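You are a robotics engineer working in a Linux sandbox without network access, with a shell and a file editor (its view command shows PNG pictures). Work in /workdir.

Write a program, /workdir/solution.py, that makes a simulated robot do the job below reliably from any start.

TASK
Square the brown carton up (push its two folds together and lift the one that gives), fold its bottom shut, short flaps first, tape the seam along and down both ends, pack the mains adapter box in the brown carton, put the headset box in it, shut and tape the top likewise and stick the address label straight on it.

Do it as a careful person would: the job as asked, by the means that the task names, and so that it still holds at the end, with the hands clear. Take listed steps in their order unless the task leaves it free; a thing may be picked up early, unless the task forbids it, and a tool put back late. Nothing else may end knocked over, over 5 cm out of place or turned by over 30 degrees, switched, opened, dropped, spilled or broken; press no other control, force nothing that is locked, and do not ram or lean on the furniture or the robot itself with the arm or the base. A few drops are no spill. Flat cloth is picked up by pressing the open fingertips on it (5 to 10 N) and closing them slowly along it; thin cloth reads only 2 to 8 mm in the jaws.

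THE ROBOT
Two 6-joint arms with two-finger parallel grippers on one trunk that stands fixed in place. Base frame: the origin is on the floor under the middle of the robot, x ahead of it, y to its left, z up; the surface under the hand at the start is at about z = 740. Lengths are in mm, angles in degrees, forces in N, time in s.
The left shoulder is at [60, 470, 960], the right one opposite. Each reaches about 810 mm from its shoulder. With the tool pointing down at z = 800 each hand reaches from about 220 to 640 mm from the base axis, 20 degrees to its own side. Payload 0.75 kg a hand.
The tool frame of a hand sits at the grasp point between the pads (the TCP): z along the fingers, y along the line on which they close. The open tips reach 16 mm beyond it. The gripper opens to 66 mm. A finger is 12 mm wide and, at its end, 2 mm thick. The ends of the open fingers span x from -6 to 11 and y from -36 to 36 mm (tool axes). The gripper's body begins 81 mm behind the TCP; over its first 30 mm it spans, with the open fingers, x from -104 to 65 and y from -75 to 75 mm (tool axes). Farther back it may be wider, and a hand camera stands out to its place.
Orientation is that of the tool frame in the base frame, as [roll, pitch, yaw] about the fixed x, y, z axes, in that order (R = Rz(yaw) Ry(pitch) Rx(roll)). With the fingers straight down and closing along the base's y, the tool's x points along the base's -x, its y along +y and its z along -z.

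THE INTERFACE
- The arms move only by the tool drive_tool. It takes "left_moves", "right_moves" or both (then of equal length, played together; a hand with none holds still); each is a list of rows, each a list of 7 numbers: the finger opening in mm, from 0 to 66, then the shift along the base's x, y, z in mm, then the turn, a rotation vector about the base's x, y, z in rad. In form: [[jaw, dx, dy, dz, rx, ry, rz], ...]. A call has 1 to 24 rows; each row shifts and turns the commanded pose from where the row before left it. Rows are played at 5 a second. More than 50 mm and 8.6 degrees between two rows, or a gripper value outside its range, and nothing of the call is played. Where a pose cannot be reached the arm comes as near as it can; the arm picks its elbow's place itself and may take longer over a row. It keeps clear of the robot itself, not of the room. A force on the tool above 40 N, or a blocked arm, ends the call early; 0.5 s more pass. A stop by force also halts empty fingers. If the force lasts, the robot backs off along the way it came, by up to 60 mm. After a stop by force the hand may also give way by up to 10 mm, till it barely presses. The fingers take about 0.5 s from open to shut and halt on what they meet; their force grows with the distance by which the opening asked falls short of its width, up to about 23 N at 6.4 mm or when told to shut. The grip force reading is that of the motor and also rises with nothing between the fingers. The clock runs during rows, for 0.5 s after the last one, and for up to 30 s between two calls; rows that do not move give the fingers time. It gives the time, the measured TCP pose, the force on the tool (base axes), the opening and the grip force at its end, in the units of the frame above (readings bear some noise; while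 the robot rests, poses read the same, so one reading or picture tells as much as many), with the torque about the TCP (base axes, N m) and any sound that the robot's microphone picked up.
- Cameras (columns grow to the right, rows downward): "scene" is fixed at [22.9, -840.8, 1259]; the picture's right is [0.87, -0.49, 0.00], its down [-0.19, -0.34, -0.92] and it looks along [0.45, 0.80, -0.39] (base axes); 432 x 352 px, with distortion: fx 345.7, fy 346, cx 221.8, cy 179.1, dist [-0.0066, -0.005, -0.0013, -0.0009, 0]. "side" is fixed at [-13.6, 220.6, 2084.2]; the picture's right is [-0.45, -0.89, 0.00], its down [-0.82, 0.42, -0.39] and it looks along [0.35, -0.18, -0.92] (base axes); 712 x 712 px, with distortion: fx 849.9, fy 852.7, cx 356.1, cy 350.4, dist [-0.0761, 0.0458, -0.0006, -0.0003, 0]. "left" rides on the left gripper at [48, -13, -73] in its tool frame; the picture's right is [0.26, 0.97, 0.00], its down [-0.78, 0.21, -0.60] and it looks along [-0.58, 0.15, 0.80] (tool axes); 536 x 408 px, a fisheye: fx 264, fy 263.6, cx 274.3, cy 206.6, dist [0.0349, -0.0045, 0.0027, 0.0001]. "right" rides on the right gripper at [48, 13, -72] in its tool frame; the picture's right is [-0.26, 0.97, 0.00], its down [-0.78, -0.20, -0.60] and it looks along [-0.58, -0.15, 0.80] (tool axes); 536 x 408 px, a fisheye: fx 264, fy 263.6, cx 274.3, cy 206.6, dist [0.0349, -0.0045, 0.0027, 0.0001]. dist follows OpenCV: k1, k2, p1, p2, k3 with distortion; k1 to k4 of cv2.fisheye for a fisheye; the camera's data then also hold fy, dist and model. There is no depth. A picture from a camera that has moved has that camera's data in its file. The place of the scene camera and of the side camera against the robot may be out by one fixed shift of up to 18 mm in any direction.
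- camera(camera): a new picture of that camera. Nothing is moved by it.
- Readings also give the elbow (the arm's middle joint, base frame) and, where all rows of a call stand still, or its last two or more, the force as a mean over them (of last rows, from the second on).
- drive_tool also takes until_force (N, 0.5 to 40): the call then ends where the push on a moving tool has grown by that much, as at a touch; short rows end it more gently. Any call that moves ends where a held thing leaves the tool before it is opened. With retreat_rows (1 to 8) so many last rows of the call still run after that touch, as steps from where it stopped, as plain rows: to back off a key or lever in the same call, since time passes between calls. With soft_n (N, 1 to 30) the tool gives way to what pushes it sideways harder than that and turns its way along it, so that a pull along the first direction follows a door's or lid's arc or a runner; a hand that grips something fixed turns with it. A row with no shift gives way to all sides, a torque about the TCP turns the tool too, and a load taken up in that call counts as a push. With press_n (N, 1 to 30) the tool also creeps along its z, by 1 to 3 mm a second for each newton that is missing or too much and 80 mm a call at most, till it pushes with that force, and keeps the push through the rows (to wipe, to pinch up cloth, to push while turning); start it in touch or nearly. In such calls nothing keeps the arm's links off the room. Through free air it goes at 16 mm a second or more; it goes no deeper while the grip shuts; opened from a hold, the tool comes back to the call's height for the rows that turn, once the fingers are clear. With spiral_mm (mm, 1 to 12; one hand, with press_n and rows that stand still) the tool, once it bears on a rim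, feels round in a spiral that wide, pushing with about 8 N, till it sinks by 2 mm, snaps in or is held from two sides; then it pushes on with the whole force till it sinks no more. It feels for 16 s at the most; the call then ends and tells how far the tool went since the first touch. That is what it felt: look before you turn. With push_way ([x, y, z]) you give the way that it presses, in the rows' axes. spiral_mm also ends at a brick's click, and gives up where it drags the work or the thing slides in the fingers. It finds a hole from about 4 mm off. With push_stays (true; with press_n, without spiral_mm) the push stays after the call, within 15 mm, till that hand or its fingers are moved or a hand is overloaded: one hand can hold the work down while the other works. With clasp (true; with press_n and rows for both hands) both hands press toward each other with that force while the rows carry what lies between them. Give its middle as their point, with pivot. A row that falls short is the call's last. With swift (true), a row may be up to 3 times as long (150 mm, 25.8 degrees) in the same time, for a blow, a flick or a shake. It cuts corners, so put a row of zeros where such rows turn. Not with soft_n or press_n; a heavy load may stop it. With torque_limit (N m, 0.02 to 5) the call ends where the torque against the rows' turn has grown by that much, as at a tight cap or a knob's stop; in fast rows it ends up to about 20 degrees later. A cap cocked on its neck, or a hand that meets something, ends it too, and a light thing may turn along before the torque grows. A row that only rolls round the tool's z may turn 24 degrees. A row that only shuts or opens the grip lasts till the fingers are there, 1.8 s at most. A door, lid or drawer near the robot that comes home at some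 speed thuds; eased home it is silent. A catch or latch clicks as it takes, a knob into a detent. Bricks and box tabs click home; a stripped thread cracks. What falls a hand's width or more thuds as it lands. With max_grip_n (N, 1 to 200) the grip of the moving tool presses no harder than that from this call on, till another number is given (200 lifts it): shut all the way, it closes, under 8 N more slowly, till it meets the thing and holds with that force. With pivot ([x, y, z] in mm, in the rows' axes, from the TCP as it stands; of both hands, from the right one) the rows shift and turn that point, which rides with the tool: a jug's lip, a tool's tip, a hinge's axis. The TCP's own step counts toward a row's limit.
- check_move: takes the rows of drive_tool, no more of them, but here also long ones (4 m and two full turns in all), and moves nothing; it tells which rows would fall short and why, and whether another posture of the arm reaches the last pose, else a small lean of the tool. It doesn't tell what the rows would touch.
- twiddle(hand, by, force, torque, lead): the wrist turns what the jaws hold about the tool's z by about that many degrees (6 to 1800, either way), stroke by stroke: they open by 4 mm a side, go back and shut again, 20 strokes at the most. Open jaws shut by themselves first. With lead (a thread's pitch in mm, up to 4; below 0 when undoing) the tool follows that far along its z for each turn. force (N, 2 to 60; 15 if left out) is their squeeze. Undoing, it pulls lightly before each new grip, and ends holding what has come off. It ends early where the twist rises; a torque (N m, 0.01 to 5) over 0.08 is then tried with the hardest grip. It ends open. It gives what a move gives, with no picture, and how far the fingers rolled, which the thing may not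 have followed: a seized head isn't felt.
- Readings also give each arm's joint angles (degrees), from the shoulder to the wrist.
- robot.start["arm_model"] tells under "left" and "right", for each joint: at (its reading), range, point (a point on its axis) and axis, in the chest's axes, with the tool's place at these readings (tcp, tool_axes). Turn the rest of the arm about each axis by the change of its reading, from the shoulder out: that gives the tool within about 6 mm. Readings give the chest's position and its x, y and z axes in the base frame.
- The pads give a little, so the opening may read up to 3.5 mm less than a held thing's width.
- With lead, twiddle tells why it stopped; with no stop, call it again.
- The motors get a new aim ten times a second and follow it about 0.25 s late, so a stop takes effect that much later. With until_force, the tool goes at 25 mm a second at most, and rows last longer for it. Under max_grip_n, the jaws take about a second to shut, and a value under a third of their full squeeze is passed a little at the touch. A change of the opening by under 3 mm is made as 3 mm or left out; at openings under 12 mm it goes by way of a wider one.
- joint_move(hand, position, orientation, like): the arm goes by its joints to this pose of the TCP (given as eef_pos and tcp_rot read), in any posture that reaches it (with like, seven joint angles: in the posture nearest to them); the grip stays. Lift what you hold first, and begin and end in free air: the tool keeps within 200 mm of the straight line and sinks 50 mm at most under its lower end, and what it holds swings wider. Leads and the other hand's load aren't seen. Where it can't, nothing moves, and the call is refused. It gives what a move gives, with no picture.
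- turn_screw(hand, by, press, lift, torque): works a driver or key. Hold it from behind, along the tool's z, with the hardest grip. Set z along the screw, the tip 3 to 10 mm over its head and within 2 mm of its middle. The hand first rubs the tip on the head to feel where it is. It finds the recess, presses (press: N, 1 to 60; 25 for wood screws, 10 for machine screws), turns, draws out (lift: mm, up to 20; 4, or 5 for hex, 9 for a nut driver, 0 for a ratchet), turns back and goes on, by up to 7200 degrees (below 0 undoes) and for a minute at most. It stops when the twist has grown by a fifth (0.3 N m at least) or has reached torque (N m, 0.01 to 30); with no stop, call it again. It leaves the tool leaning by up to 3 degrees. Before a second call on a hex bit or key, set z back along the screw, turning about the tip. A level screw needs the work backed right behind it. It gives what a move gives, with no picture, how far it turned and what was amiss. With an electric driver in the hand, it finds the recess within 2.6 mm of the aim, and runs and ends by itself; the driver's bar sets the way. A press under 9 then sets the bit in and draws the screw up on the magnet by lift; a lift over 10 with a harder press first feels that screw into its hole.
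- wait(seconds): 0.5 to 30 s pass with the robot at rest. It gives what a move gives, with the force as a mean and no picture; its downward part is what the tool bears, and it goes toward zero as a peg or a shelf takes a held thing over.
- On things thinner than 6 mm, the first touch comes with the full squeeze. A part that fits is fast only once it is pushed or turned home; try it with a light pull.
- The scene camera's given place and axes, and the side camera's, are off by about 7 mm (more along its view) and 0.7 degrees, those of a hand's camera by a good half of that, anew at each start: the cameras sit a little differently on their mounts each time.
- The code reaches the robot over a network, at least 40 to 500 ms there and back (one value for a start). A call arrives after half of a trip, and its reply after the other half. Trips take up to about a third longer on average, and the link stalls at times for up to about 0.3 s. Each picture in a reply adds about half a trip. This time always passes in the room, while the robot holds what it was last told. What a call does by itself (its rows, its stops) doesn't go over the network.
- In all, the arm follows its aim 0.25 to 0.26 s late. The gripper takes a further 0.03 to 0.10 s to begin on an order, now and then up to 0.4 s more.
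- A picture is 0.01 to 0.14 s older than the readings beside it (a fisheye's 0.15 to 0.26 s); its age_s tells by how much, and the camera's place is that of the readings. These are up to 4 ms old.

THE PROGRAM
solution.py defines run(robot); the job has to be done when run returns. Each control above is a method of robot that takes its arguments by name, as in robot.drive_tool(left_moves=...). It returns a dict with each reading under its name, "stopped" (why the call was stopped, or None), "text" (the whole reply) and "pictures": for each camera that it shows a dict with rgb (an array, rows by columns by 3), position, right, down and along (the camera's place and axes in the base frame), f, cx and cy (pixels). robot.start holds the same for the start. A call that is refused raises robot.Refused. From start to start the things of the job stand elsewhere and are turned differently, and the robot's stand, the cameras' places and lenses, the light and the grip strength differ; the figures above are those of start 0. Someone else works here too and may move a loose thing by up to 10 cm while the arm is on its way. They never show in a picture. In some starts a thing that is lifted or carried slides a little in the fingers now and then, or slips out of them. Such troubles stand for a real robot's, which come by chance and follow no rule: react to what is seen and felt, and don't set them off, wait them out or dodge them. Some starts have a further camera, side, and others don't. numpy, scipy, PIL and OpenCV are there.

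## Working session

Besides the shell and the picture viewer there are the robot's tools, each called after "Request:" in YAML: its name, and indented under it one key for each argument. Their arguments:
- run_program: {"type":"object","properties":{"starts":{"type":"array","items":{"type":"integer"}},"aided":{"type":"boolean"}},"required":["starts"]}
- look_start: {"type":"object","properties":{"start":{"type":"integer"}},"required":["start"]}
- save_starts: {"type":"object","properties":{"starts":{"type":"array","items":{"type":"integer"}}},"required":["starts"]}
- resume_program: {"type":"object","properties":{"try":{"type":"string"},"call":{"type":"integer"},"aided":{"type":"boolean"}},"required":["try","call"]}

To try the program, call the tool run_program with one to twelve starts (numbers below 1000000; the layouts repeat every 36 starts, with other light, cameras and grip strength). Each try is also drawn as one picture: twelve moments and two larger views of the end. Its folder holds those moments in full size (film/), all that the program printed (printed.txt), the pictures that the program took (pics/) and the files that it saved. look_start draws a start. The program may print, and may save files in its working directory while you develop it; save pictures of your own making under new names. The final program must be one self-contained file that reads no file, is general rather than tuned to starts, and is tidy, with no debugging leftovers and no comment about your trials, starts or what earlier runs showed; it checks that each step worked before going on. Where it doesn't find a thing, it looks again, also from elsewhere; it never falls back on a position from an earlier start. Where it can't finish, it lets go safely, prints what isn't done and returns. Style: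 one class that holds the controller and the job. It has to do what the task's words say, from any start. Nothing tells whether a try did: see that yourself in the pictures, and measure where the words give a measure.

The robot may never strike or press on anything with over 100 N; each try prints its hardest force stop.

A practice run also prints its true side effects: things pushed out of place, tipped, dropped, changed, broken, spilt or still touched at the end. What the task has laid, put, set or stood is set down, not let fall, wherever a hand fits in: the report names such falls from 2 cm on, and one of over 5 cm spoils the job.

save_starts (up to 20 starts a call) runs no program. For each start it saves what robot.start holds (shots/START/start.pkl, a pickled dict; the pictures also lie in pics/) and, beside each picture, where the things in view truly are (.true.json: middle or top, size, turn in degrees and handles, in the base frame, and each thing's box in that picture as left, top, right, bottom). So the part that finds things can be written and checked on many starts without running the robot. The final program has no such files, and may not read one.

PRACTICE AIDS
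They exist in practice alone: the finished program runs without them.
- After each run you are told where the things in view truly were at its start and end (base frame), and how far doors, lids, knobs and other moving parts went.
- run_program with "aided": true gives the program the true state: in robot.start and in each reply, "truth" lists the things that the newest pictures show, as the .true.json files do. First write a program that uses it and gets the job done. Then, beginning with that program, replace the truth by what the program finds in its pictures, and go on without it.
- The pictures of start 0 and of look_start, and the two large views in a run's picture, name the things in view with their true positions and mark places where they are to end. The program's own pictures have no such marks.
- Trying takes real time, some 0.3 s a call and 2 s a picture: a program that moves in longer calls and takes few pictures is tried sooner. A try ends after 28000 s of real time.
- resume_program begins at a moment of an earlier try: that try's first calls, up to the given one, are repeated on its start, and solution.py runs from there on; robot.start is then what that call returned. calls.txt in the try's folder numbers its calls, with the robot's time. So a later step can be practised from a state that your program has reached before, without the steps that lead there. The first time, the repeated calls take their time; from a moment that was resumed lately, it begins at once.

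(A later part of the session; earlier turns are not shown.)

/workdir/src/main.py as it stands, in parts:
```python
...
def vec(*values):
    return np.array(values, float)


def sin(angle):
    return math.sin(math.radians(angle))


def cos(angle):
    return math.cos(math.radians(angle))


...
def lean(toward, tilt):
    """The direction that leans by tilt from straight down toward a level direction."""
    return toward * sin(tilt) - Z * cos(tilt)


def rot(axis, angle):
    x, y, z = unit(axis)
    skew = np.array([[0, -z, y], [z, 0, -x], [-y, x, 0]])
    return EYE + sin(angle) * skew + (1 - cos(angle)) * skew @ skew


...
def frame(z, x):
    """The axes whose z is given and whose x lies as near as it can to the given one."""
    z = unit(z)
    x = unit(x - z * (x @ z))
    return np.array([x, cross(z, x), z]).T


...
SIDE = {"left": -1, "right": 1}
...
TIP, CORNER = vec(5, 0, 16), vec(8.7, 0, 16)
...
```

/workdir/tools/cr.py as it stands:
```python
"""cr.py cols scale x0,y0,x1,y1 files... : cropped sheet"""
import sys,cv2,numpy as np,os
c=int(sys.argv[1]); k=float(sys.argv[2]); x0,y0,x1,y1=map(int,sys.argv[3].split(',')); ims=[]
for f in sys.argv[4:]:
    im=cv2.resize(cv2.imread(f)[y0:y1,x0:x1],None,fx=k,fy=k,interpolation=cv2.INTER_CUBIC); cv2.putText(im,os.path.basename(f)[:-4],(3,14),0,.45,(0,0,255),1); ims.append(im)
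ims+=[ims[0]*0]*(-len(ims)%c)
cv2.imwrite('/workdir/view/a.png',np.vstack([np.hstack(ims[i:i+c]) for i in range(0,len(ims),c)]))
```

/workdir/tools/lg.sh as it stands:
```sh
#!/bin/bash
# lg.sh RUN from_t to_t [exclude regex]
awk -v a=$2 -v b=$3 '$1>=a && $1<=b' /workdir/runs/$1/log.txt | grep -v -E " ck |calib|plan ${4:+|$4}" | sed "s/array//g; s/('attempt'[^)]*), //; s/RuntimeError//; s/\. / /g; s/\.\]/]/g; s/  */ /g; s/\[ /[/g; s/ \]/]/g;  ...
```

```bash
cd /workdir; sed -n 1170,1606p src/main.py
```

```text
    def carry_motion(self, to):
        """Take the carton by its end walls between the fingers' edges and set it down at a place."""
        def clasp(hand, place, z, out, force=0):
            inward = -SIDE[hand] * heading(place[2])
            point = vec(*place[:2], self.top - 18 + z) - (113.5 + out) * inward
            return self.pose(point, frame(lean(inward, 20), -inward), 66, force * inward, -8 * X)

        self.swing(*(clasp(hand, self.carton, 90, 25) for hand in HANDS))
        self.glance()
        now = self.carton
        self.both(clasp, [(now, 0, 20)])
        self.both(clasp, [(now, 0, 0), (now, 0, 0, 5)], step=8)
        self.both(clasp, [(now, 8, 0, 5), (to, 8, 0, 5), (to, -2, 0, 5), (to, 0, 0), (to, 0, 20)], step=20, turn=4)
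        self.both(clasp, [(to, 90, 30)])
        self.assume(np.r_[to[:3], now[3:]], self.top)

    def flip_motion(self):
        """Clasp the end walls between shut fingertips and roll the carton over onto its taped bottom."""
        def clasp(hand, z, roll, out, force=0, pitch=14):
            inward, up = -SIDE[hand] * self.along, rot(self.along, -roll) @ Z
            pitch *= cos(roll)
            point = vec(*self.carton[:2], z) - (113.5 + out) * inward
            return self.pose(point, frame(cos(pitch) * inward - sin(pitch) * up, cross(self.along, up)), 0, force * inward)

        self.swing(*(clasp(hand, 940, 0, 40, 0, 30) for hand in HANDS))
        self.both(clasp, [(831, 0, 20)])
        self.both(clasp, [(831, 0, 0), (831, 0, 0, 8)], step=8)
        self.held = dict.fromkeys(HANDS, CARTON)
        self.both(clasp, [(861, 0, 0, 8, 10), (930, 0, 0, 8, 0)], step=12)
        self.both(clasp, [(930, roll, 0, 8, 0) for roll in range(15, 181, 15)])
        self.both(clasp, [(858, 180, 0, 8, 10)], step=20)
        self.both(clasp, [(825, 180, 0, 8)], step=8)
        self.held = dict.fromkeys(HANDS)
        self.both(clasp, [(828, 180, 0), (828, 180, 20), (948, 180, 50, 0, 30)])
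        self.assume(np.r_[self.carton[:3], 90], UPRIGHT)

    def splay_motion(self):
        """Bend both long flaps outward to make room for a hand between them."""
        def pinch(hand, fold, jaw, back=0, force=0):
            side = SIDE[hand]
            outward, toward = side * self.across, -side * self.along
            point = self.at(side * 15, side * 77, 3) + 50 * (cos(fold) * Z + sin(fold) * outward)
            axes = rot(cross(Z, outward), 0.7 * fold) @ frame(lean(toward, 30), -toward)
            return self.pose(point, axes, jaw, force * (cos(fold) * outward - sin(fold) * Z), TIP + back * Z)

        self.swing(*(pinch(hand, 0, 40, 80) for hand in HANDS))
        self.glance()
        self.both(pinch, [(0, 40), (0, 0), (0, 0), (0, 0)], step=15)
        self.both(pinch, [(15, 0, 0, 4), (30, 0, 0, 6), (42, 0, 0, 6), (30, 0, 0, 3), (16, 0), (16, 30), (16, 30)], step=8)
        self.both(pinch, [(16, 30, 80)])
        self.assume(np.r_[self.carton[:4], -15, 0, -15, 0], UPRIGHT)

    def at_box(self, name, place, z, jaw, more=0):
        """The left hand across a box whose foot is at height z; the adapter is held by its near end.
        A fourth value of the place rolls the hand away from what stands beside the box."""
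        behind, tilt = (21, 15) if name == ADAPTER else (-26, 0)
        ahead = heading(place[2])
        point = vec(*place[:2], z + BOXES[name][1][2] - 18) - behind * ahead
        return self.pose(point, rot(ahead, sum(place[3:])) @ frame(lean(ahead, tilt + more), -ahead), jaw, part=16 * Z)

    def pick_motion(self, name, place):
        self.swing(self.at_box(name, place, TABLE + 100, 66))
        self.move([self.at_box(name, place, TABLE + z, jaw) for z, jaw in ((50, 66), (0, 66), (170, 0))])

    def box_grasp(self, name):
        """A box's place, with the heading and the roll by which the hand takes it most easily."""
        places = [np.r_[self.things[name][:2], wrap(self.things[name][2] + turn), roll]
                  for turn in (0, 180) for roll in (-18, -9, 0, 9, 18)]
        return self.choose(places, lambda place: self.pick_motion(name, place),
                           lambda place: abs(wrap(place[2] + 40)) / 200 + abs(place[3]) / 3, ignore=[name], with_carton=True)

    def pick_cost(self, name, **rehearsal):
        """How hard a box is to take from where it lies beside the carton."""
        return self.rehearse(lambda: self.pick_motion(name, self.box_grasp(name)[0]), ignore=[name], with_carton=True,
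                             **rehearsal)[0]

    def take_box(self, name):
        self.close_in(name, "left", lambda: self.at_box(name, self.box_grasp(name)[0], TABLE + 100, 66))
        place = self.box_grasp(name)[0]
        self.move(self.at_box(name, place, TABLE + 30, 66))
        self.move([self.at_box(name, place, TABLE, jaw) for jaw in (66, 0, 0, 0)], step=10)
        self.expect(45 < self.gap("left") < 58, f"the {name} is not between the fingers")
        self.held["left"] = name
        self.move(self.at_box(name, place, TABLE + 170, 0))

    def park_motion(self, name, place):
        self.swing(self.at_box(name, place, TABLE + 130, 0))
        self.move(self.at_box(name, place, TABLE + 20, 0))
        self.move([self.at_box(name, place, TABLE, jaw) for jaw in (0, 66, 66)], step=8)
        self.held["left"] = None
        self.move(self.at_box(name, place, TABLE + 130, 66))

    def pack_motion(self, name):
        """Lower a held box between the flaps and set it down in its half of the carton."""
        def inside(a, z, jaw, more=0):
            return self.at_box(name, np.r_[self.at(a, 0, 0)[:2], self.carton[2]], TABLE + 7 + z, jaw, more)

        entry, end = (24, 48) if name == ADAPTER else (-48, -56)
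        self.swing(inside(entry - 15, 205, 0, 15))
        self.move([inside(entry, 140, 0, 4), inside(entry, 45, 0)], step=15)
        self.move([inside(end, 45, 0), inside(end, 1, 0), inside(end, 1, 66), inside(end, 1, 66)], step=8)
        self.held["left"] = None
        self.move([inside(end, 40, 66), inside(entry, 140, 66, 4), inside(entry - 15, 190, 66, 15)], step=15)

    # ---------------------------------------------------------------- label

    @staticmethod
    def on_label(point, yaw, pitch, twist, jaw):
        """The left hand's flat pinch on the end of a label that points along yaw."""
        axes = frame(cos(pitch) * heading(yaw) - sin(pitch) * Z, heading(yaw - 90))
        return Packer.pose(point, axes @ rot(Y, twist), jaw)

    def at_feeder(self, twist, back, up, jaw):
        place = self.things[LABEL]
        yaw = wrap(place[2], 180)
        return self.on_label(vec(*place[:2], LABEL_Z + up) - (39 + back) * heading(yaw), yaw, 15, twist, jaw)

    def pull_label(self, twist):
        self.swing(self.at_feeder(twist, 70, 60, 30))
        self.move(self.at_feeder(twist, 45, 4, 24))
        self.move([self.at_feeder(twist, 0, 0, jaw) for jaw in (24, 0, 0, 0, 0)], step=8)
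        self.held["left"] = LABEL
        self.move(self.at_feeder(twist, 30, 10, 0), step=6)
        self.move(self.at_feeder(twist, 40, 100, 0), step=10)

    def lay_label(self, twist):
        """Touch the label's free end down, lower the rest onto the carton and press it on."""
        def held(rise, pitch, jaw=0, up=0, back=0):
            point = self.at(57 - 96 * cos(rise) - back, -30, 5 + 96 * sin(rise) + up)
            return self.on_label(point, self.carton[2], pitch, twist, jaw)

        def finger(a, z, force=0, jaw=0):
            return self.pose(self.at(a, -30, z), frame(lean(-self.along, 25), self.along), jaw, -force * Z)

        self.swing(held(25, 10, 0, 60), finger(150, 120))
        self.move(held(25, 10, 0, 8), step=10)
        self.move([held(25, 10), held(18, 12), held(10, 17), held(3, 23)], step=6)
        self.move(right=finger(10, 40))
        self.move(right=[finger(10, 5), finger(10, 5, 8)], step=8)
        self.move([held(3, 23, 5, 2)] * 3 + [held(3, 23, 5, 2, 35)], step=6)
        self.held["left"] = None
        self.move(held(3, 23, 5, 60, 70))
        self.move(right=[finger(10, 5), finger(10, 22)], step=10)
        for a in (45, 15, -15, -45):
            self.move(right=[finger(a, 22, 0, 50), finger(a, 5, 0, 50), finger(a, 5, 10, 50), finger(a, 5, 0, 50),
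                             finger(a, 22, 0, 50)], step=12)
        self.move(right=finger(40, 110))

    # ---------------------------------------------------------------- where to do what

    def settle_on(self, name, options, motion, best, scale, **rehearsal):
        self.plan[name], _, room = self.choose(options, motion, lambda option: norm((option - best) / scale), **rehearsal)
        return room

    def places(self, ys, *yaws):
        return grid(max(self.edge + 115, 340) + np.arange(0, 130, 15), ys, *yaws)

    def plan_opening(self, **rehearsal):
        """Choose how far to slide and turn the flat carton before opening it, and the left hand's twist."""
        def motion(option):
            if option[:3].any():
                self.drag_motion(option[:3])
            self.push_folds(option[3])
            self.stand_motion(self.fold_grasp())

        shifts = grid(range(-120, 121, 40), range(-160, 281, 40), range(-30, 31, 15), (-25, 0, 25))
        options = [option for option in shifts if self.carton[0] + option[0] > self.edge + 90 or not option[:3].any()]
        return self.settle_on("opening", options, motion, 0, vec(16, 16, 4, 7), **rehearsal)

    def fold_grasp(self):
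        return self.choose(grid((30, 42), (20, 5, 35)), self.stand_motion, lambda grasp: norm(grasp - (30, 20)) / 9,
                           ignore=BOXES)[0]

    def plan_standing(self, shift, **rehearsal):
        def motion(place):
            self.assume(np.r_[self.carton[:3] + shift, 26], None)
            self.stand_motion(self.fold_grasp(), place)
            self.square_motion(self.plan["bottom"])

        return self.settle_on("standing", self.places(range(-180, 31, 30)), motion, self.plan["bottom"][:2] + (15, 30), 40,
                              **rehearsal)

    def make_plan(self):
        """Choose where each part of the job is done. Gives the room that it takes till the boxes are packed."""
        def closing(place):
            self.fold_short_flaps(place)
            self.fold_long_flaps()
            self.grip = self.gun_grip(49, -46, 8)
            self.swing(right=self.roller(200, 20, 85))
            self.tape_motion()
            self.grip = None

        def bottom(place):
            self.assume(np.r_[place[:2], place[2] - 4, 74], SLEEVE)
            closing(place)

        def packing(place):
            self.assume(np.r_[self.plan["bottom"], np.full(5, 90)], SLEEVE)
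            self.carry_motion(place)
            self.flip_motion()
            self.splay_motion()
            for name in BOXES:
                self.trial["cost"] += min(PARKING, self.pick_cost(name))
                self.pack_motion(name)

        def top(place):
            self.assume(np.r_[self.plan["packing"], 90, -15, 0, -15, 0], UPRIGHT)
            closing(place)
            self.trial["cost"] += self.label_grasp()[1] / 2

        closings = self.places(range(-220, 31, 25), range(-52, -35, 4))
        packings = self.places(range(-160, 81, 30), range(-106, -57, 8))
        rooms = [self.settle_on("bottom", closings, bottom, vec(370, -95, -48), vec(25, 25, 3), parking=PARKING),
                 self.settle_on("packing", packings, packing, vec(370, -40, -82), vec(30, 40, 8), parking=PARKING / 2),
                 self.plan_opening(parking=PARKING)]
        self.settle_on("top", closings, top, vec(370, -95, -48), vec(25, 25, 3), ignore=BOXES)
        return np.vstack(rooms + [self.plan_standing(self.plan["opening"][:3], parking=PARKING)])

    def parking_place(self, name, room):
        """A bare part of the table, outside the given room, from which a box can be taken again, and its cost."""
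        def is_free(place):
            foot = placed(grid(*[np.linspace(-0.5, 0.5, 4)] * 2, (0.5,)) * BOXES[name][1], place, TABLE)
            cells = np.clip(np.round((foot[:, :2] - (XS[0], YS[0])) / 10).astype(int), 0, np.subtract(self.bare.shape, 1))
            return (self.bare[tuple(cells.T)].all() and low.query(foot)[0].min() > ROOM + 8
                    and all(gap > 15 for other, gap in self.clearances(foot).items() if other != name))

        low = KDTree(np.minimum(room[room[:, 2] < TABLE + 36 + ROOM], (math.inf, math.inf, TABLE + 18)))
        places = filter(is_free, grid(XS[8:60:2], YS[80::2], range(-135, 91, 22)))
        return self.choose(places, lambda place: self.pick_motion(name, place), lambda place: norm(place - (350, 300, -40)) / 70,
                           ignore=[name], with_carton=True, beside=self.plan["packing"])[:2]

    # ---------------------------------------------------------------- the job

    def park(self, name, place):
        if self.held["left"] != name:
            self.take_box(name)
        self.things[name] = place
        self.park_motion(name, place)

    def clear_the_way(self):
        for name, hand in ((ADAPTER, "left"), (HEADSET, "left"), (LABEL, "left"), (GUN, "right")):
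            if name not in self.things:
                self.look_for(name, hand)
        room = self.make_plan()
        for name in sorted(BOXES, key=lambda name: name != self.held["left"]):
            clearance = -ROOM if self.held["left"] == name else self.clearances(room)[name]
            staying = max(0, ROOM - clearance, 30 - 4 * clearance) + self.pick_cost(name, beside=self.plan["packing"])
            if staying > PARKING:
                place, cost = self.parking_place(name, room)
                if cost < staying:
                    self.park(name, place)

    def open_carton(self):
        self.look_at_carton(skew=8, long=0.1, short=0.1)
        for height, force in ((2.5, 13), (1, 17), (4, 20)):
            if self.carton[3] > 14:
                return
            for _ in range(3):
                self.plan_opening()
                if not self.plan["opening"][:3].any():
                    break
                self.drag_motion(self.plan["opening"][:3])
                self.look_at_carton(long=0.1, short=0.1)
            self.push_folds(self.plan["opening"][3], height, force)
            self.look_at_carton(skew=10, long=1, short=1)
        self.expect(self.carton[3] > 14, "the walls have not parted")

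    def stand_carton(self):
        if self.top is None:
            if self.carton[3] <= 14:
                self.open_carton()
            self.plan_standing(0)
            self.swing(self.rest_pose("left"))
            self.stand_motion(self.fold_grasp(), self.plan["standing"])
        self.look_at_carton(skew=8)

    def square_carton(self):
        self.square_motion(self.plan["bottom"])
        self.look_at_carton(skew=10)
        self.expect(self.carton[3] > 60, "the carton does not stay open")

    def shut_short_flaps(self, place):
        self.fold_short_flaps(place)
        self.look_at_carton(skew=5, long=4, short=12)
        self.expect(min(self.carton[5::2]) > 40, "a short flap does not stay in")

    def tape_tint(self, views, points):
        """How much more orange the carton is at each of some points than to both sides of it."""
        tints = []
        for view in views:
            orange = cv2.blur(view["hue"][0] - view["hue"][1], (3, 3))
            card = np.where(self.colour(view, "card") > 0.5, orange, np.nan).astype(np.float32)
            pixels = np.array([self.project(points + b * self.across, self.eye(view)) for b in (0, 45, -45)])
            seen = cv2.remap(card, pixels.astype(np.float32), None, cv2.INTER_NEAREST, borderValue=np.nan)
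            tints.append(seen[0] - np.fmin(seen[1], seen[2]))
        return np.fmax.reduce(tints)

    def inspect_tape(self):
        """Look at both ends. Gives the tape's tint along the seam and down the left and right end."""
        self.swing(*(self.viewpoint(hand, self.at(80 * SIDE[hand], 0, -15), self.carton[2] + turn, 50, 330)
                     for hand, turn in zip(HANDS, (0, 150))))
        views = self.snap(*HANDS)
        carton, agree, share = self.fit_carton(views, long=6, short=0.1)
        self.expect(agree > 80 and share > 0.7, "the taped carton does not look as it should")
        self.assume(carton, self.top)
        seam = self.tape_tint(views, np.array([self.at(a, 0, 5) for a in range(-100, 101, 10)]))
        return [seam] + [self.tape_tint([view], np.array([self.at(side * 113.5, 0, -z) for z in range(5, 86, 5)]))
                         for view, side in zip(views, (-1, 1))]

    def shut_and_tape(self):
        self.fold_long_flaps()
        self.look_at_carton(["right"], long=8, short=0.1)
        self.expect(min(self.carton[4::2]) > 72, "a long flap is not down")
        self.take_gun()
        self.swing(right=self.roller(200, 20, 85))
        self.measure_grip()
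        self.tape_motion()
        self.put_gun_back()
        seam, *ends = self.inspect_tape()
        self.expect(min(self.carton[4::2]) > 72 and (seam > 0.2).sum() >= 19, "the tape does not cover the seam")
        self.expect(all((end[:8] > 0.2).sum() >= 7 for end in ends), "the tape does not run down both ends")

    def turn_over(self):
        if self.top == SLEEVE:
            self.carry_motion(self.plan["packing"])
            self.look_at_carton(short=0.1)
            self.flip_motion()
        self.look_at_carton()

    def open_mouth(self):
        self.splay_motion()
        self.look_at_carton(long=10)

    def is_packed(self, name):
        self.swing(self.viewpoint("left", self.at(0, 0, -60), self.carton[2], 10, 330))
        middles = self.blobs(self.snap("left"), BOXES[name][0], TABLE + 40, 1000, 12000)
        return any((np.abs((middle - self.carton[:2]) @ rot(Z, self.carton[2])[:2, :2]) < (100, 65)).all() for middle in middles)

    def pack(self, name):
        self.swing(right=self.rest_pose("right"))
        if self.held["left"] != name:
            if self.is_packed(name):
                return
            self.take_box(name)
        self.pack_motion(name)
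        self.expect(self.is_packed(name), f"the {name} is not in the carton")
        del self.things[name]
        self.look_at_carton(long=5)

    def label_grasp(self):
        """The twist of the pinch with which the label is best pulled and laid, and what that costs."""
        def dislike(twist):
            return abs(twist) / 5 + self.rehearse(lambda: self.pull_label(twist), ignore=[LABEL, *BOXES], with_carton=True)[0]

        return self.choose(range(-40, 41, 10), self.lay_label, dislike, ignore=BOXES)

    def stick_label(self):
        self.swing(right=self.rest_pose("right"))
        if self.held["left"] != LABEL:
            self.close_in(LABEL, "left", lambda: self.at_feeder(self.label_grasp()[0], 70, 60, 66))
            self.pull_label(self.label_grasp()[0])
        self.lay_label(self.label_grasp()[0])
        views = self.look_at_carton(long=1, short=0.1)
        place = self.find(LABEL, views, np.r_[self.at(0, -30, 0)[:2], self.carton[2]], TABLE + UPRIGHT + 5 - LABEL_Z)
        self.expect(place is not None, "the label is not on the carton")

    def withdraw(self):
        """After trouble: set the carton down, let go of all but a part or the gun, and lift the hands clear."""
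        bearers = [hand for hand in HANDS if self.held[hand] == CARTON]
        for _ in range(16):
            if not bearers or any(self.lag(hand)[2] < -8 or self.fingertip(hand)[2] < TABLE + 25 for hand in bearers):
                break
            self.move(**{hand: (self.goal[hand][0] - 12 * Z, *self.goal[hand][1:]) for hand in bearers})
        routes = {}
        for hand in HANDS:
            if self.held[hand] == CARTON or (self.held[hand] != LABEL and self.gap(hand) < 10):
                self.held[hand] = None
            jaw, back = 0 if self.held[hand] else min(66, self.gap(hand) + 25), -35 * self.tool(hand)[1][:, 2]
            rise = max(0, 1000 - self.fingertip(hand)[2] - back[2]) * Z
            routes[hand] = [self.shifted(hand, shift, jaw) for shift in (NOUGHT, NOUGHT, back, back + rise)]
        self.move(**routes, step=15)
        for hand in HANDS:
            self.anchor(hand, self.goal[hand])
        if self.held["right"] == GUN:
            self.put_gun_back()
        self.grip = None

    def recover(self):
        self.withdraw()
        if self.plan and not self.held["left"]:
            self.look_at_carton(skew=10, long=15, short=15 if max(self.carton[4::2]) < 25 else 0.1)

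    def finish(self):
        if self.held["left"] in BOXES:
            room = np.vstack([part for _, part in self.carton_shape(self.carton)])
            self.park(self.held["left"], self.parking_place(self.held["left"], room)[0])
        self.swing(*map(self.rest_pose, HANDS))

    def attempt(self, name, step):
        try:
            step()
            return True
        except (RuntimeError, self.robot.Refused) as trouble:
            print(f"Could not {name}: {trouble}.")
            return False

    def steps(self):
        return [("look over the table", self.survey),
                ("make room", self.clear_the_way),
                ("open the carton", self.open_carton),
                ("stand it up", self.stand_carton),
                ("square it", self.square_carton),
                ("fold the short bottom flaps", lambda: self.shut_short_flaps(self.plan["bottom"])),
                ("shut and tape the bottom", self.shut_and_tape),
                ("turn the carton over", self.turn_over),
                ("spread its top flaps", self.open_mouth),
                (f"pack the {ADAPTER}", lambda: self.pack(ADAPTER)),
                (f"pack the {HEADSET}", lambda: self.pack(HEADSET)),
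                ("fold the short top flaps", lambda: self.shut_short_flaps(self.plan["top"])),
                ("shut and tape the top", self.shut_and_tape),
                ("stick the label on", self.stick_label)]

    def run(self):
        """Do the steps in order; a step that fails is tried again after a new look."""
        steps, failures = self.steps(), 0
        while steps and failures < 4:
            if self.attempt(*steps[0]):
                steps, failures = steps[1:], 0
            else:
                failures += 1
                self.attempt("recover", self.recover)
        self.attempt("withdraw the hands", self.finish)
        print("Not done: " + "; ".join(name for name, _ in steps) + "." if steps else "The job is done.")


def run(robot):
    Packer(robot).run()
```

```bash
cd /workdir; grep -h FAIL runs/089_start*/log.txt | grep -v roller | cut -c1-200; for s in 86 95; do echo "== $s"; t=$(grep "jammed" runs/089_start$s/log.txt | head -1 | awk '{print $1}'); W=200 tools/lg.sh 089_start$s $((t-62)) $((t+25)) "L96[0-9]"; done
```

```text
 644 FAIL pack the headset box RuntimeError('a move was cut short (stopped in row 4 (left hand): the held thing left the tool; the commanded pose is now the measured one)') [('<lambda>', 1587), ('pack
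 312 FAIL shut and tape the bottom RuntimeError('the right wrist would whirl round') [('shut_and_tape', 1483), ('take_gun', 1081), ('move', 295), ('expect', 348)] call 180
 630 FAIL pack the headset box RuntimeError('the left arm cannot reach [562. 226. 810.]') [('<lambda>', 1587), ('pack', 1513), ('take_box', 1249), ('move', 294), ('solve', 194)] call 400
 932 FAIL stick the label on RuntimeError('a move was cut short (stopped in row 3 (left hand): the held thing left the tool; the commanded pose is now the measured one)') [('stick_label', 1531), ('lay
 979 FAIL stick the label on RuntimeError('the address label is not to be seen') [('stick_label', 1529), ('close_in', 824), ('look_for', 818)] call 623
 458 FAIL shut and tape the bottom RuntimeError('a move was cut short (stopped in row 4 (right hand): the held thing left the tool; the commanded pose is now the measured one)') [('shut_and_tape', 148
 340 FAIL open the carton RuntimeError('the walls have not parted') [('open_carton', 1435), ('expect', 348)] call 155
 505 FAIL open the carton RuntimeError('the walls have not parted') [('open_carton', 1435), ('expect', 348)] call 228
 900 FAIL shut and tape the bottom RuntimeError('a move was cut short (stopped in row 4 (right hand): the held thing left the tool; the commanded pose is now the measured one)') [('shut_and_tape', 148
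 973 FAIL shut and tape the bottom RuntimeError('the tape gun is not to be seen') [('shut_and_tape', 1483), ('take_gun', 1079), ('close_in', 824), ('look_for', 818)] call 511
 227 FAIL open the carton RuntimeError('the walls have not parted') [('open_carton', 1435), ('expect', 348)] call 113
 797 FAIL shut and tape the top RuntimeError('a long flap is jammed') [('shut_and_tape', 1480), ('fold_long_flaps', 1020), ('bend', 1010), ('expect', 348)] call 438
 602 FAIL shut and tape the bottom RuntimeError('the tape does not cover the seam') [('shut_and_tape', 1489), ('expect', 348)] call 354
 851 FAIL pack the mains adapter box RuntimeError('the mains adapter box is not between the fingers') [('<lambda>', 1586), ('pack', 1513), ('take_box', 1251), ('expect', 348)] call 509
 976 FAIL shut and tape the top RuntimeError('a long flap is jammed') [('shut_and_tape', 1480), ('fold_long_flaps', 1020), ('bend', 1010), ('expect', 348)] call 594
== 86
 739 L1268 l tip[-42 -1 124] lag[0 1 -1] F[8 10 1] g49.9 
 742 L1269 l tip[-29 0 -35] lag[2 0 -1] F[1 2 2] g49.9 
 745 L1270 l tip[-39 2 -80] lag[4 -2 0] F[-3 -3 3] g66.0 
 748 L1272 l tip[-42 2 110] lag[1 -2 -3] F[8 9 1] g66.0 
 751 packed HDS True [-66 3 -79] 81.0 0
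 755 look [352 17 -102 88 -11 -1 -11 0] err [1.4 0.8 0.2] z792 B bt-10 ft-11 lw92 fit (200, 0.94)
 760 glance fold_short_flaps [350 18 -102 88 -11 0 -12 0] err [-0.8 1.8 0.1] was [1.4 0.8 0.2] (125, 0.98) B bt-10 ft-11 lw92
 774 L971 l tip[136 -15 101] lag[2 0 -1] F[-13 -10 -3] g49.7 | r tip[187 65 100] lag[-2 0 0] F[0 1 -4] g50.4 
 779 look [340 -149 -51 88 -12 56 -10 57] err [1.5 0.3 -0.6] z792 B bt-10 ft-11 lt49 rt54 lw92 fit (248, 0.91)
 781 L1015 l tip[-122 86 125] lag[1 -1 0] F[1 -1 3] g35.9 C[-1 -1 1] B bt-10 ft-11 lt49 rt54 lw92 
 783 glance take [338 -149 -51 88 -12 55 -10 57] err [-0 0.8 -0.5] was [1.5 0.3 -0.6] (67, 0.91) B bt-10 ft-11 lt49 rt54 lw92
 786 L1015 l tip[-82 83 59] lag[-2 1 -5] F[-6 1 2] g2.4 C[3 4 -1] B bt-10 lt49 rt54 lw92 
 789 L1017 r tip[-23 8 93] lag[-1 -1 -1] F[-1 -6 0] g66.0 C[3 4 -1] B bt-10 lt49 rt54 lw92 
 791 L1018 r tip[-33 5 33] lag[0 3 -1] F[1 0 2] g66.0 C[3 4 -1] B bt-10 lt49 rt54 lw92 
 794 L1019 r tip[-41 7 -32] lag[21 0 -9] F[-9 4 8] g63.6 C[9 6 1] B bt-13 lt111 rt101 lw92 
 797 L1020 l tip[-75 76 57] lag[-9 -36 -15] F[-8 10 16] g16.3 C[17 11 5] B bt-26 ft7 lt118 rt102 lw92 
 797 FAIL shut and tape the top ('a long flap is jammed') [('shut_and_tape', 1480), ('fold_long_flaps', 1020), ('bend', 1010), ('expect', 348)] call 438
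 797 fail [357.2 -155 -45.4] z792 tilt 90 B bt-26 ft7 lt118 rt102 lw92 
 808 look [364 -184 -36 88 -12 57 0 56] err [1.7 0.6 -0.4] z792 B bt-11 lt67 rt58 lw92 fit (232, 0.93)
 810 L1015 l tip[-122 71 125] lag[0 3 0] F[-8 7 -3] g36.1 C[-1 -1 0] B bt-11 lt67 rt58 lw92 
 812 glance take [363 -184 -36 88 -12 58 1 56] err [0.7 0.8 -0.2] was [1.7 0.6 -0.4] (83, 0.81) B bt-11 lt67 rt58 lw92
 815 L1015 l tip[-86 76 60] lag[2 -1 -5] F[-11 6 4] g2.2 C[2 -1 -1] B bt-11 lt67 rt58 lw92 
 818 L1017 r tip[-25 6 92] lag[1 2 0] F[-5 -6 -1] g66.0 C[2 -1 -1] B bt-11 lt67 rt58 lw92 
 820 L1018 r tip[-34 5 33] lag[2 2 -1] F[1 0 3] g66.0 C[2 -2 -1] B bt-11 lt67 rt58 lw92 
== 95
 914 find HDS [580.2 182 63] err [2.6 -1.5 -0.8] (60, 0.98)
 916 L1249 l tip[-200 214 -57] lag[3 -1 -1] F[2 2 2] g65.6 
 918 L1250 l tip[-201 216 -89] lag[4 -2 1] F[-3 -4 3] g51.8 
 920 L1253 l tip[-199 215 81] lag[3 -1 1] F[-10 -14 -3] g51.8 
 920 take_box [359.1 -39.1 -88.3] z792 tilt 90 B bt-10 ft-10 lw87 
 922 L1268 l tip[-40 -2 120] lag[-2 2 2] F[13 8 1] g51.8 
 926 L1269 l tip[-27 0 -38] lag[0 0 2] F[-6 -2 1] g51.8 
 928 L1270 l tip[-36 2 -80] lag[1 -2 0] F[2 0 3] g65.9 
 932 L1272 l tip[-42 2 108] lag[0 -2 0] F[12 7 2] g65.9 
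 934 packed HDS True [-59 8 -79] 92.0 0
 938 look [368 -38 -90 92 -13 0 -8 3] err [4.6 -1.3 -0.5] z792 B bt-10 ft-11 lw87 fit (192, 0.93)
 942 glance fold_short_flaps [364 -37 -90 93 -13 -1 -11 1] err [1.2 -0.3 -0.7] was [4.6 -1.3 -0.5] (142, 0.97) B bt-10 ft-11 lw87
 954 L971 l tip[54 -56 100] lag[0 0 0] F[-14 -7 -3] g49.9 | r tip[111 16 99] lag[1 1 1] F[0 1 -5] g49.9 
 960 look [351 -122 -48 92 -12 58 -10 57] err [4.4 -0.3 -0.1] z792 B bt-10 ft-11 lt50 rt54 lw87 fit (238, 0.92)
 961 L1015 l tip[-122 85 124] lag[0 -1 0] F[1 0 3] g35.8 C[-3 -3 0] B bt-10 ft-11 lt50 rt54 lw87 
 962 glance take [349 -123 -49 93 -10 56 -9 57] err [2.1 -1.6 -0.3] was [4.4 -0.3 -0.1] (72, 0.91) B bt-10 ft-11 lt50 rt54 lw87
 966 L1015 l tip[-82 83 59] lag[-2 0 -5] F[-10 0 3] g2.6 C[1 2 0] B bt-10 ft-4 lt50 rt54 lw87 
 969 L1017 r tip[-23 7 93] lag[-1 0 0] F[0 -7 0] g65.9 C[1 3 -1] B bt-10 ft-3 lt50 rt54 lw87 
 970 L1018 r tip[-33 7 31] lag[1 0 1] F[2 1 2] g65.9 C[1 3 -1] B bt-10 ft-3 lt50 rt54 lw87 
 974 L1019 r tip[-44 8 -31] lag[23 -1 -9] F[-10 1 9] g63.7 C[6 5 1] B bt-14 ft-4 lt112 rt99 lw87 
 976 L1020 l tip[-73 78 57] lag[-11 -37 -15] F[-8 12 16] g19.2 C[14 5 4] B bt-18 lt117 rt100 lw87 
 976 FAIL shut and tape the top ('a long flap is jammed') [('shut_and_tape', 1480), ('fold_long_flaps', 1020), ('bend', 1010), ('expect', 348)] call 594
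 976 fail [362.2 -130.6 -44.3] z792 tilt 90 B bt-18 lt117 rt100 lw87 
 976 end cpu 40 MB 199
```

```bash
cd /workdir; grep -h " tape [0-9?]" runs/089_start*/log.txt | cut -c1-100; for s in 86 78; do echo "== $s"; W=170 tools/lg.sh 089_start$s 20 130 "L87[0-4]|L889|find|look" | head -32; done
```

```text
 514 tape 999999999999999999999 99999999999300000 99998989986100101 bb90 fb90 lb90 rb90 bt5 lw90 (21
 524 tape 999999999999999999999 99999999999810000 99999999999500000 bb90 fb90 lb90 rb90 lw92 (204, 0
 885 tape 999999999999999999999 99999999999998977 99999999999999889 bb90 fb90 lb90 rb90 bt90 ft90 lt
 425 tape 999999999999999999999 99999999999300000 99999999999200000 bb90 fb90 lb90 rb90 lw88 (203, 0
 792 tape 999999999999999999999 99999999999999988 99999999999999989 bb90 fb90 lb90 rb90 bt90 ft90 lt
 442 tape 999999999999999999999 99999999999710000 99999999998300000 bb90 fb90 lb90 rb90 lw92 (200, 0
 859 tape 999999999999999999999 99999999877777766 99999999999999999 bb90 fb90 lb90 rb90 bt90 ft90 lt
 654 tape 999999999999999999999 99999999999400000 99999999995100000 bb90 fb90 lb90 rb90 lw92 (184, 0
 385 tape 999999999999999999999 99999999994000000 99999999998200000 bb90 fb90 lb90 rb90 lw91 (217, 0
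 735 tape 999999999999999999999 99999999999999999 99999999999998988 bb90 fb90 lb90 rb90 bt90 ft90 lt
 605 tape 999999999999999999999 99999999999100000 99999999999400000 bb90 fb90 lb90 rb90 lw92 (189, 0
1018 tape 999999999999999999999 99999999999999988 99999999999999999 bb90 fb90 lb90 rb90 bt90 ft90 lt
 602 tape 001999999999999999999 99999999999400010 99999999996210000 bb90 fb90 lb90 rb90 lw88 (199, 0
 771 tape 999999999999999999999 99999999999310010 99999999997100011 bb90 fb90 lb90 rb90 lw87 (202, 0
== 86
 30 opening [0 0 0 25] {'heads': -1, 'addre': 20, 'tape ': 15, 'stand': -4}
 63 L1247 l tip[-459 -29 117] lag[4 -1 0] F[4 8 -3] g66.0 
 66 L1249 l tip[-454 -29 48] lag[0 -1 -1] F[1 1 3] g66.0 
 68 L1250 l tip[-453 -30 16] lag[0 0 1] F[-2 -2 6] g52.1 
 70 L1253 l tip[-453 -31 182] lag[0 1 4] F[-1 -1 -6] g52.1 
 70 take_box [317.7 -304.8 -102.4] z746  
 70 park ADP [480 200 -91]
 81 L1247 l tip[-327 -102 114] lag[-1 1 0] F[-7 -6 1] g66.0 
 84 L1249 l tip[-327 -101 47] lag[0 1 -3] F[1 1 3] g66.0 
 86 L1250 l tip[-327 -101 15] lag[0 1 -1] F[3 2 6] g49.7 
 88 L1253 l tip[-327 -101 180] lag[0 1 4] F[0 0 -5] g49.7 
 88 take_box [317.7 -304.8 -102.4] z746  
 88 park HDS [580 200 85]
 104 opening [0 0 0 25] {'addre': 21, 'tape ': 15, 'stand': -5}
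 114 glance push_folds [316 -304 -102 2 0 0 -0 -0] err [-1.4 0.7 0] was [-0.8 1 0] (263, 0.99) 
 118 L876 l tip[-195 0 3] lag[-3 -1 -5] F[-13 -11 8] g0.0 | r tip[196 -3 2] lag[2 3 -3] F[6 -14 32] g64.0 
 121 L880 l tip[-189 5 3] lag[1 -6 0] F[-14 -4 4] g0.0 | r tip[188 -3 4] lag[1 3 0] F[10 1 -4] g66.0 
 125 L882 l tip[-164 -22 10] lag[-25 21 -7] F[12 10 -5] g0.0 | r tip[163 -4 71] lag[9 4 1] F[1 -1 -5] g66.0 
== 78
 26 opening [-120 40 -15 25] {'mains': -5, 'heads': -25, 'addre': 8, 'tape ': 12, 'stand': 8}
 60 L1247 l tip[-389 -91 117] lag[0 0 -1] F[5 6 -2] g65.9 
 62 L1249 l tip[-385 -91 46] lag[0 -1 0] F[1 2 3] g65.9 
 65 L1250 l tip[-385 -94 16] lag[0 1 1] F[0 -1 4] g52.3 
 66 L1253 l tip[-385 -91 187] lag[0 -1 0] F[-1 1 -5] g52.3 
 66 take_box [453.8 -132.2 -84.3] z746  
 66 park ADP [360 320 -47]
 78 L1247 l tip[-258 -72 115] lag[0 2 -1] F[-7 -4 -1] g65.9 
 81 L1249 l tip[-256 -72 44] lag[0 1 0] F[1 1 2] g65.9 
 83 L1250 l tip[-256 -72 13] lag[0 2 1] F[0 -1 5] g49.9 
 85 L1253 l tip[-256 -71 183] lag[0 0 1] F[0 0 -4] g49.9 
 85 take_box [453.8 -132.2 -84.3] z746  
 85 park HDS [260 300 -47]
 96 opening [-120 40 -15 25] {'addre': 9, 'tape ': 11, 'stand': 8}
 116 L846 l tip[-101 2 106] lag[1 -2 0] F[-15 -9 -2] g65.9 | r tip[100 0 107] lag[0 0 -1] F[3 -7 1] g65.9 
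 118 L847 l tip[-105 -1 12] lag[5 1 4] F[-8 -4 15] g65.5 | r tip[103 -4 12] lag[-3 4 4] F[1 -4 15] g65.9 
 123 L849 l tip[-148 -87 28] lag[0 -2 -1] F[4 1 -3] g65.9 | r tip[44 -140 28] lag[0 -1 -1] F[0 -1 -5] g65.9 
 124 L850 l tip[-150 -87 116] lag[1 -3 1] F[-1 -1 -4] g65.9 | r tip[44 -140 117] lag[1 -1 0] F[0 -1 -4] g65.9 
 124 drag_motion [346.5 -101.1 -96.3] z746  
 127 opening [-40 0 0 25] {'tape ': 8, 'stand': 8}
```

```bash
cd /workdir; for s in 49 84 45 130 86; do echo "== $s"; grep -E "L10(19|20) " runs/089_start$s/log.txt | sed "s/  */ /g; s/bb90 fb90 lb90 rb90/B/" | cut -c1-150; done; cd runs; ls 089_start86 089_start95 | grep -E "s(43[4-9]|59[0-6])"; python ../tools/cr.py 3 1.1 0,0,432,352 089_start86/s43[4-9]*L10*.jpg 089_start86/s438_fail_scene.jpg 089_start95/s59[0-6]*L10*.jpg 089_start95/s594_fail_scene.jpg
```

```text
== 49
 225 L1019 r tip[-37 10 -31] lag[ 17 -3 -10] F[-5 2 11] g62.6 C[3 2 3] fb-7 lb106 rb101 lw92 
 228 L1020 l tip[-81 38 39] lag[-3 2 2] F[1 3 3] g2.6 C[3 3 3] bb44 fb-7 lb107 rb101 lw92 
 640 L1019 r tip[-42 10 -31] lag[ 21 -3 -10] F[-8 3 9] g63.6 C[4 2 1] B bt-10 lt109 rt100 lw92 
 643 L1020 l tip[-80 39 38] lag[-4 2 4] F[0 4 3] g2.6 C[4 2 2] B bt-10 ft43 lt112 rt102 lw92 
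== 84
 203 L1019 r tip[-35 8 -31] lag[ 15 -1 -10] F[-5 2 10] g62.7 C[5 4 1] fb-6 lb104 rb103 lw91 
 206 L1020 l tip[-80 41 40] lag[-4 -1 1] F[-2 5 5] g2.7 C[5 3 1] bb44 fb-5 lb107 rb105 lw92 
 554 L1019 r tip[-43 8 -31] lag[ 23 0 -10] F[-7 3 9] g64.2 C[6 6 1] B bt-10 lt108 rt98 lw91 
 556 L1020 l tip[-78 42 40] lag[-6 -2 1] F[1 4 5] g2.3 C[7 6 2] B bt-10 ft44 lt109 rt99 lw91 
== 45
 234 L1019 r tip[-40 10 -27] lag[ 20 -2 -14] F[-6 4 12] g64.3 C[8 6 1] fb-8 lb108 rb98 lw92 
 237 L1020 l tip[-82 38 40] lag[-2 2 1] F[-1 2 4] g2.6 C[8 5 1] bb44 fb-8 lb109 rb98 lw92 
 602 L1019 r tip[-46 7 -28] lag[ 25 0 -12] F[-8 3 11] g64.1 C[8 7 1] B bt-13 lt112 rt94 lw88 
 605 L1020 l tip[-80 39 42] lag[-4 1 -1] F[2 2 6] g2.5 C[10 8 2] B bt-15 ft44 lt114 rt95 lw88 
== 130
 222 L1019 r tip[-41 10 -28] lag[ 20 -2 -13] F[-7 4 12] g63.9 C[8 4 2] fb-8 lb106 rb95 lw92 
 225 L1020 l tip[-80 40 40] lag[-4 0 2] F[-1 3 4] g2.7 C[8 2 2] bb44 fb-8 lb108 rb96 lw92 
 711 L1019 r tip[-46 7 -32] lag[25 0 -9] F[-9 2 11] g63.6 C[10 3 2] B bt-11 lt116 rt94 lw92 
 714 L1020 l tip[-77 38 44] lag[-7 3 -2] F[3 2 6] g3.1 C[13 5 5] B bt-14 ft42 lt118 rt98 lw92 
== 86
 410 L1019 r tip[-36 6 -28] lag[ 16 1 -13] F[-6 2 11] g64.5 C[8 4 2] fb-10 lb104 rb101 lw92 
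 413 L1020 l tip[-80 40 40] lag[-4 0 2] F[-1 3 3] g2.6 C[8 4 2] bb44 fb-10 lb104 rb102 lw92 
 794 L1019 r tip[-41 7 -32] lag[21 0 -9] F[-9 4 8] g63.6 C[9 6 1] B bt-13 lt111 rt101 lw92 
 797 L1020 l tip[-75 76 57] lag[ -9 -36 -15] F[-8 10 16] g16.3 C[17 11 5] B bt-26 ft7 lt118 rt102 lw92 
 823 L1019 r tip[-35 13 -32] lag[14 -6 -9] F[-8 -8 14] g62.0 C[9 4 1] B bt-11 lt109 rt104 lw92 
 826 L1020 l tip[-81 41 44] lag[-3 -1 -3] F[-1 2 9] g2.4 C[ 7 2 -1] B bt-11 ft42 lt111 rt112 lw92 
s435_L1019.jpg
s437_L1020.jpg
s438_fail_scene.jpg
s439_fail_side.jpg
s435_L1159.jpg
s437_L1161.jpg
s439_L1161.jpg
s591_L1019.jpg
s593_L1020.jpg
s594_fail_scene.jpg
s595_fail_side.jpg
```

View /workdir/view/a.png

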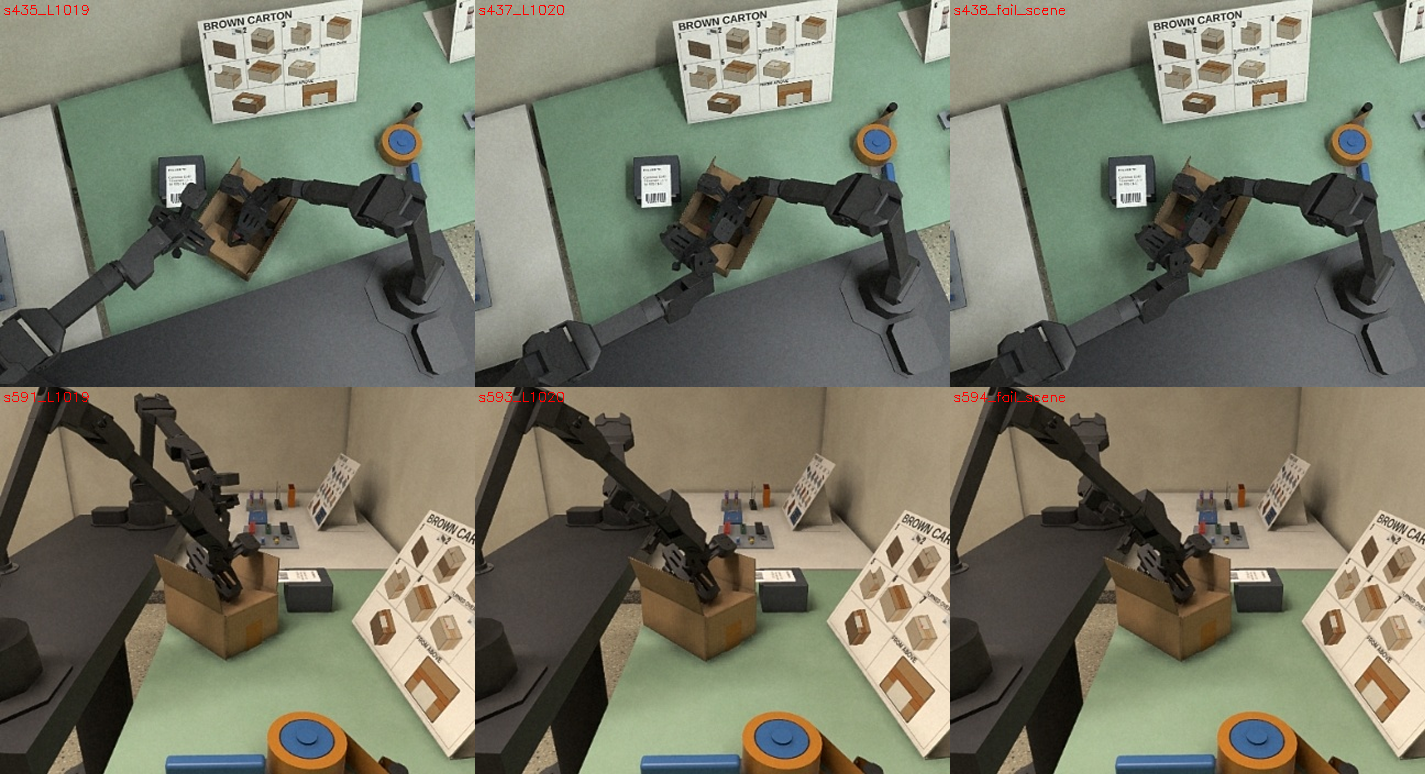

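```bash
cd /workdir; cat tools/hh.py | head -50; cat tools/geo.py | head -30
```

```text
"""hand-hand distance and joint angles through a motion (offline)"""
import sys; sys.path.insert(0,'/workdir/tools')
from mock import *
def dense(jaw):
    F=np.vstack([FINGER,FINGER*(1,0,1)]); F=(F[:,None]+F[None]).reshape(-1,3)/2+Y*jaw/2
    B=[grid(np.linspace(-36,22,5),range(-75,76,15),(-81,-96,-111)),grid(np.linspace(-104,-36,6),(-22,0,22),(-88,-105,-125)),grid((30,48,65),(-26,0,26),(-70,-98)),grid((-28,0,28),(-28,0,28),range(-125,-216,-15))]
    return np.vstack([F,F*(1,-1,1)]+B)
class H(M):
    def imagine(s,hand,w,like):
        Packer.imagine(s,hand,w,like); s.J[hand]=w[3]
        P=[s.tool(h)[0]+dense(s.J[h])@s.tool(h)[1].T for h in HANDS]; d=KDTree(P[0]).query(P[1])[0].min()
        ln=[f.lineno for f in traceback.extract_stack() if f.filename.endswith('main.py') and f.name not in('move','swing','both','push','roll')][-1]
        if d<70 or 'ALL' in os.environ: print(ln,hand[0],s.aim[hand].round(),'slack',s.solve(hand,*w[:3],like)[1],'hh %.0f'%d)
if __name__=='__main__':
    s=mock(17); s.__class__=H; s.J=dict(left=66,right=66)
    for top in (SLEEVE,UPRIGHT)[:int(sys.argv[1])]:
        s.assume(np.r_[370,-95,-45,88,0,56,0,56],top); print(s.rehearse(s.fold_long_flaps,ignore=BOXES)[0])
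from dev import *
def box(lo,hi,step=12):
    g=np.stack(np.meshgrid(*[np.linspace(a,b,max(2,int((b-a)/step)+1)) for a,b in zip(lo,hi)],indexing='ij'),-1).reshape(-1,3)
    return g[((g==lo)|(g==hi)).any(1)]
def finger(sg):
    return np.array([(x,sg*y,z) for z,x0,x1,t in[(z,-1-(16-z)*.4,11+(16-z)*.2,2+(16-z)*.31) for z in np.arange(16,-50,-4)]+[(z,-32,22,24) for z in(-52,-58,-66,-74,-80)] for x in np.linspace(x0,x1,5) for y in(0,t)])
def handpts(h,jaw):
    y=13*SG[h]
    P={'rail':box((-36,-75,-111),(22,75,-81),8),'housing':np.vstack([A(-82,0,-104.6)+box((-22,-22,-18),(22,22,12),8)@rot(Y,25).T,box((-70,-15,-135),(-30,15,-108))]),'fisheye':box((38,y-13,-98),(65,y+13,-70)),'wrist':box((-28,-28,-225),(28,28,-111))}
    P['finger+']=finger(1)+A(0,jaw/2,0); P['finger-']=finger(-1)-A(0,jaw/2,0); return P
def armpts(h,q,jaw):
    p,R,el,w=fk(h,q,True); P={k:p+v@R.T for k,v in handpts(h,jaw).items()}
    F=frame(w-el,A(.01,1,.02)); P['forearm']=el+box((-26,-26,0),(26,26,300),20)@F.T; return P
from scipy.spatial import cKDTree
def gap(Pa,Pb):
    nb=[k for k,v in Pb.items() for _ in v]; T=cKDTree(np.vstack(list(Pb.values()))); best=(1e9,)
    for k,v in Pa.items():
        d,i=T.query(v); j=d.argmin()
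        if d[j]<best[0]: best=(round(d[j]),k,nb[i[j]])
    return best
def gunpts(p,R):
    a=np.linspace(0,6.28,30); roll=np.array([(35+54*np.cos(t),8+54*np.sin(t),z) for t in a for z in(-27,0,27)])
    return {k:p+v@R.T for k,v in {'handle':box((-153,-25,-17),(-22,-3,17),8),'roll':roll,'nose':box((60,-63,-29),(153,0,29))}.items()}

def flapangles(P):
    """P in carton frame (a,b,z above hinge): where each flap first meets the points"""
    a,b,z=P.T; o={}
    for k,u,w,L,W in(('L',a+108,b,71,72),('R',108-a,b,71,72)):
        m=(np.hypot(u,z)<L)&(abs(w)<W); o[k]=np.degrees(np.arctan2(u[m],z[m])).max() if m.any() else 0
    for k,u in(('far',73-b),('near',73+b)):
```

```bash
cd /workdir; cat > tools/hold.py <<'E'
"""right hand holding the short flaps: clearances (carton frame: along=X, across=Y)"""
import sys; sys.path.insert(0,'/workdir/src')
from main import *
def box(lo,hi,step=4):
    g=np.stack(np.meshgrid(*[np.linspace(a,b,max(2,int((b-a)/step)+1)) for a,b in zip(lo,hi)],indexing='ij'),-1).reshape(-1,3)
    return g[((g==lo)|(g==hi)).any(1)]
def finger(sg):
    return np.array([(x,sg*y,z) for z,x0,x1,t in[(z,-1-(16-z)*.4,11+(16-z)*.2,2+(16-z)*.31) for z in np.arange(16,-50,-2)]+[(z,-32,22,24) for z in(-52,-58,-66,-74,-80)] for x in np.linspace(x0,x1,7) for y in(0,t/2,t)])
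def parts(h,jaw):
    y=13*SIDE[h]
    P={'rail':box((-36,-75,-111),(22,75,-81)),'housing':np.vstack([vec(-82,0,-104.6)+box((-22,-22,-18),(22,22,12))@rot(Y,25).T,box((-70,-15,-135),(-30,15,-108))]),'fisheye':box((38,y-13,-98),(65,y+13,-70)),'wrist':box((-28,-28,-225),(28,28,-111),8)}
    P['f+']=finger(1)+Y*jaw/2; P['f-']=finger(-1)-Y*jaw/2; return P
def flap(side,f): return np.array([(a,side*(75-r*sin(f)),3+r*cos(f)) for a in range(-110,111,4) for r in range(0,76,5)])
def short(P,side):
    a,b,z=P.T; u=110-side*a; m=(np.hypot(u,z)<74)&(abs(b)<72); return np.degrees(np.arctan2(u[m],z[m])).max() if m.any() else 0
def left(f,tilt):
    ax=rot(X,min(f+4,58))@frame(lean(X,tilt),-X); pt=vec(-84,75-52*sin(f)+2*cos(f),3+52*cos(f)+2*sin(f))
    return pt-ax@(TIP+2*Y)+np.vstack(list(parts('left',3).values()))@ax.T
def test(tip,roll,tilt,yaw=-4,jaw=64,lt=28):
    ax=rot(Z,yaw)@rot(X,roll)@frame(lean(-X,tilt),-Y); W={k:vec(*tip)+(v-TIP)@ax.T for k,v in parts('right',jaw).items()}; A=np.vstack(list(W.values())); T=KDTree(A)
    far=[min((KDTree(v).query(flap(1,f))[0].min().round(),k[:4]) for k,v in W.items()) for f in (0,14,28,42)]
    return 'L%.0f R%.0f'%(short(A,-1),short(A,1)),' '.join('%d%s'%x for x in far),'near %.0f'%T.query(flap(-1,0))[0].min(),'hh',[int(T.query(left(f,lt))[0].min()) for f in(14,28,42)]
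if __name__=='__main__':
    for tip in((-47,2,-32),(-43,5,-31),(-43,5,-24)):
        for roll in (16,22,28): print(tip,roll,*test(tip,roll,34))
E
python tools/hold.py
```

```text
(-47, 2, -32) 16 L115 R96 1hous 1hous 2hous 10f+ near 1 hh [35, 29, 23]
(-47, 2, -32) 22 L116 R98 10hous 2hous 3hous 13hous near 0 hh [40, 28, 22]
(-47, 2, -32) 28 L118 R101 22hous 5hous 8hous 16hous near 0 hh [48, 28, 22]
(-43, 5, -31) 16 L111 R99 1hous 1hous 2hous 7f+ near 1 hh [37, 32, 25]
(-43, 5, -31) 22 L113 R101 7hous 2hous 4hous 14hous near 1 hh [41, 31, 22]
(-43, 5, -31) 28 L114 R103 19hous 4hous 8hous 17hous near 1 hh [48, 31, 23]
(-43, 5, -24) 16 L102 R94 1hous 2hous 7hous 6f+ near 1 hh [35, 31, 20]
(-43, 5, -24) 22 L104 R96 8hous 4hous 10hous 13rail near 1 hh [38, 31, 16]
(-43, 5, -24) 28 L106 R98 21hous 11hous 15hous 20rail near 1 hh [45, 30, 17]
```

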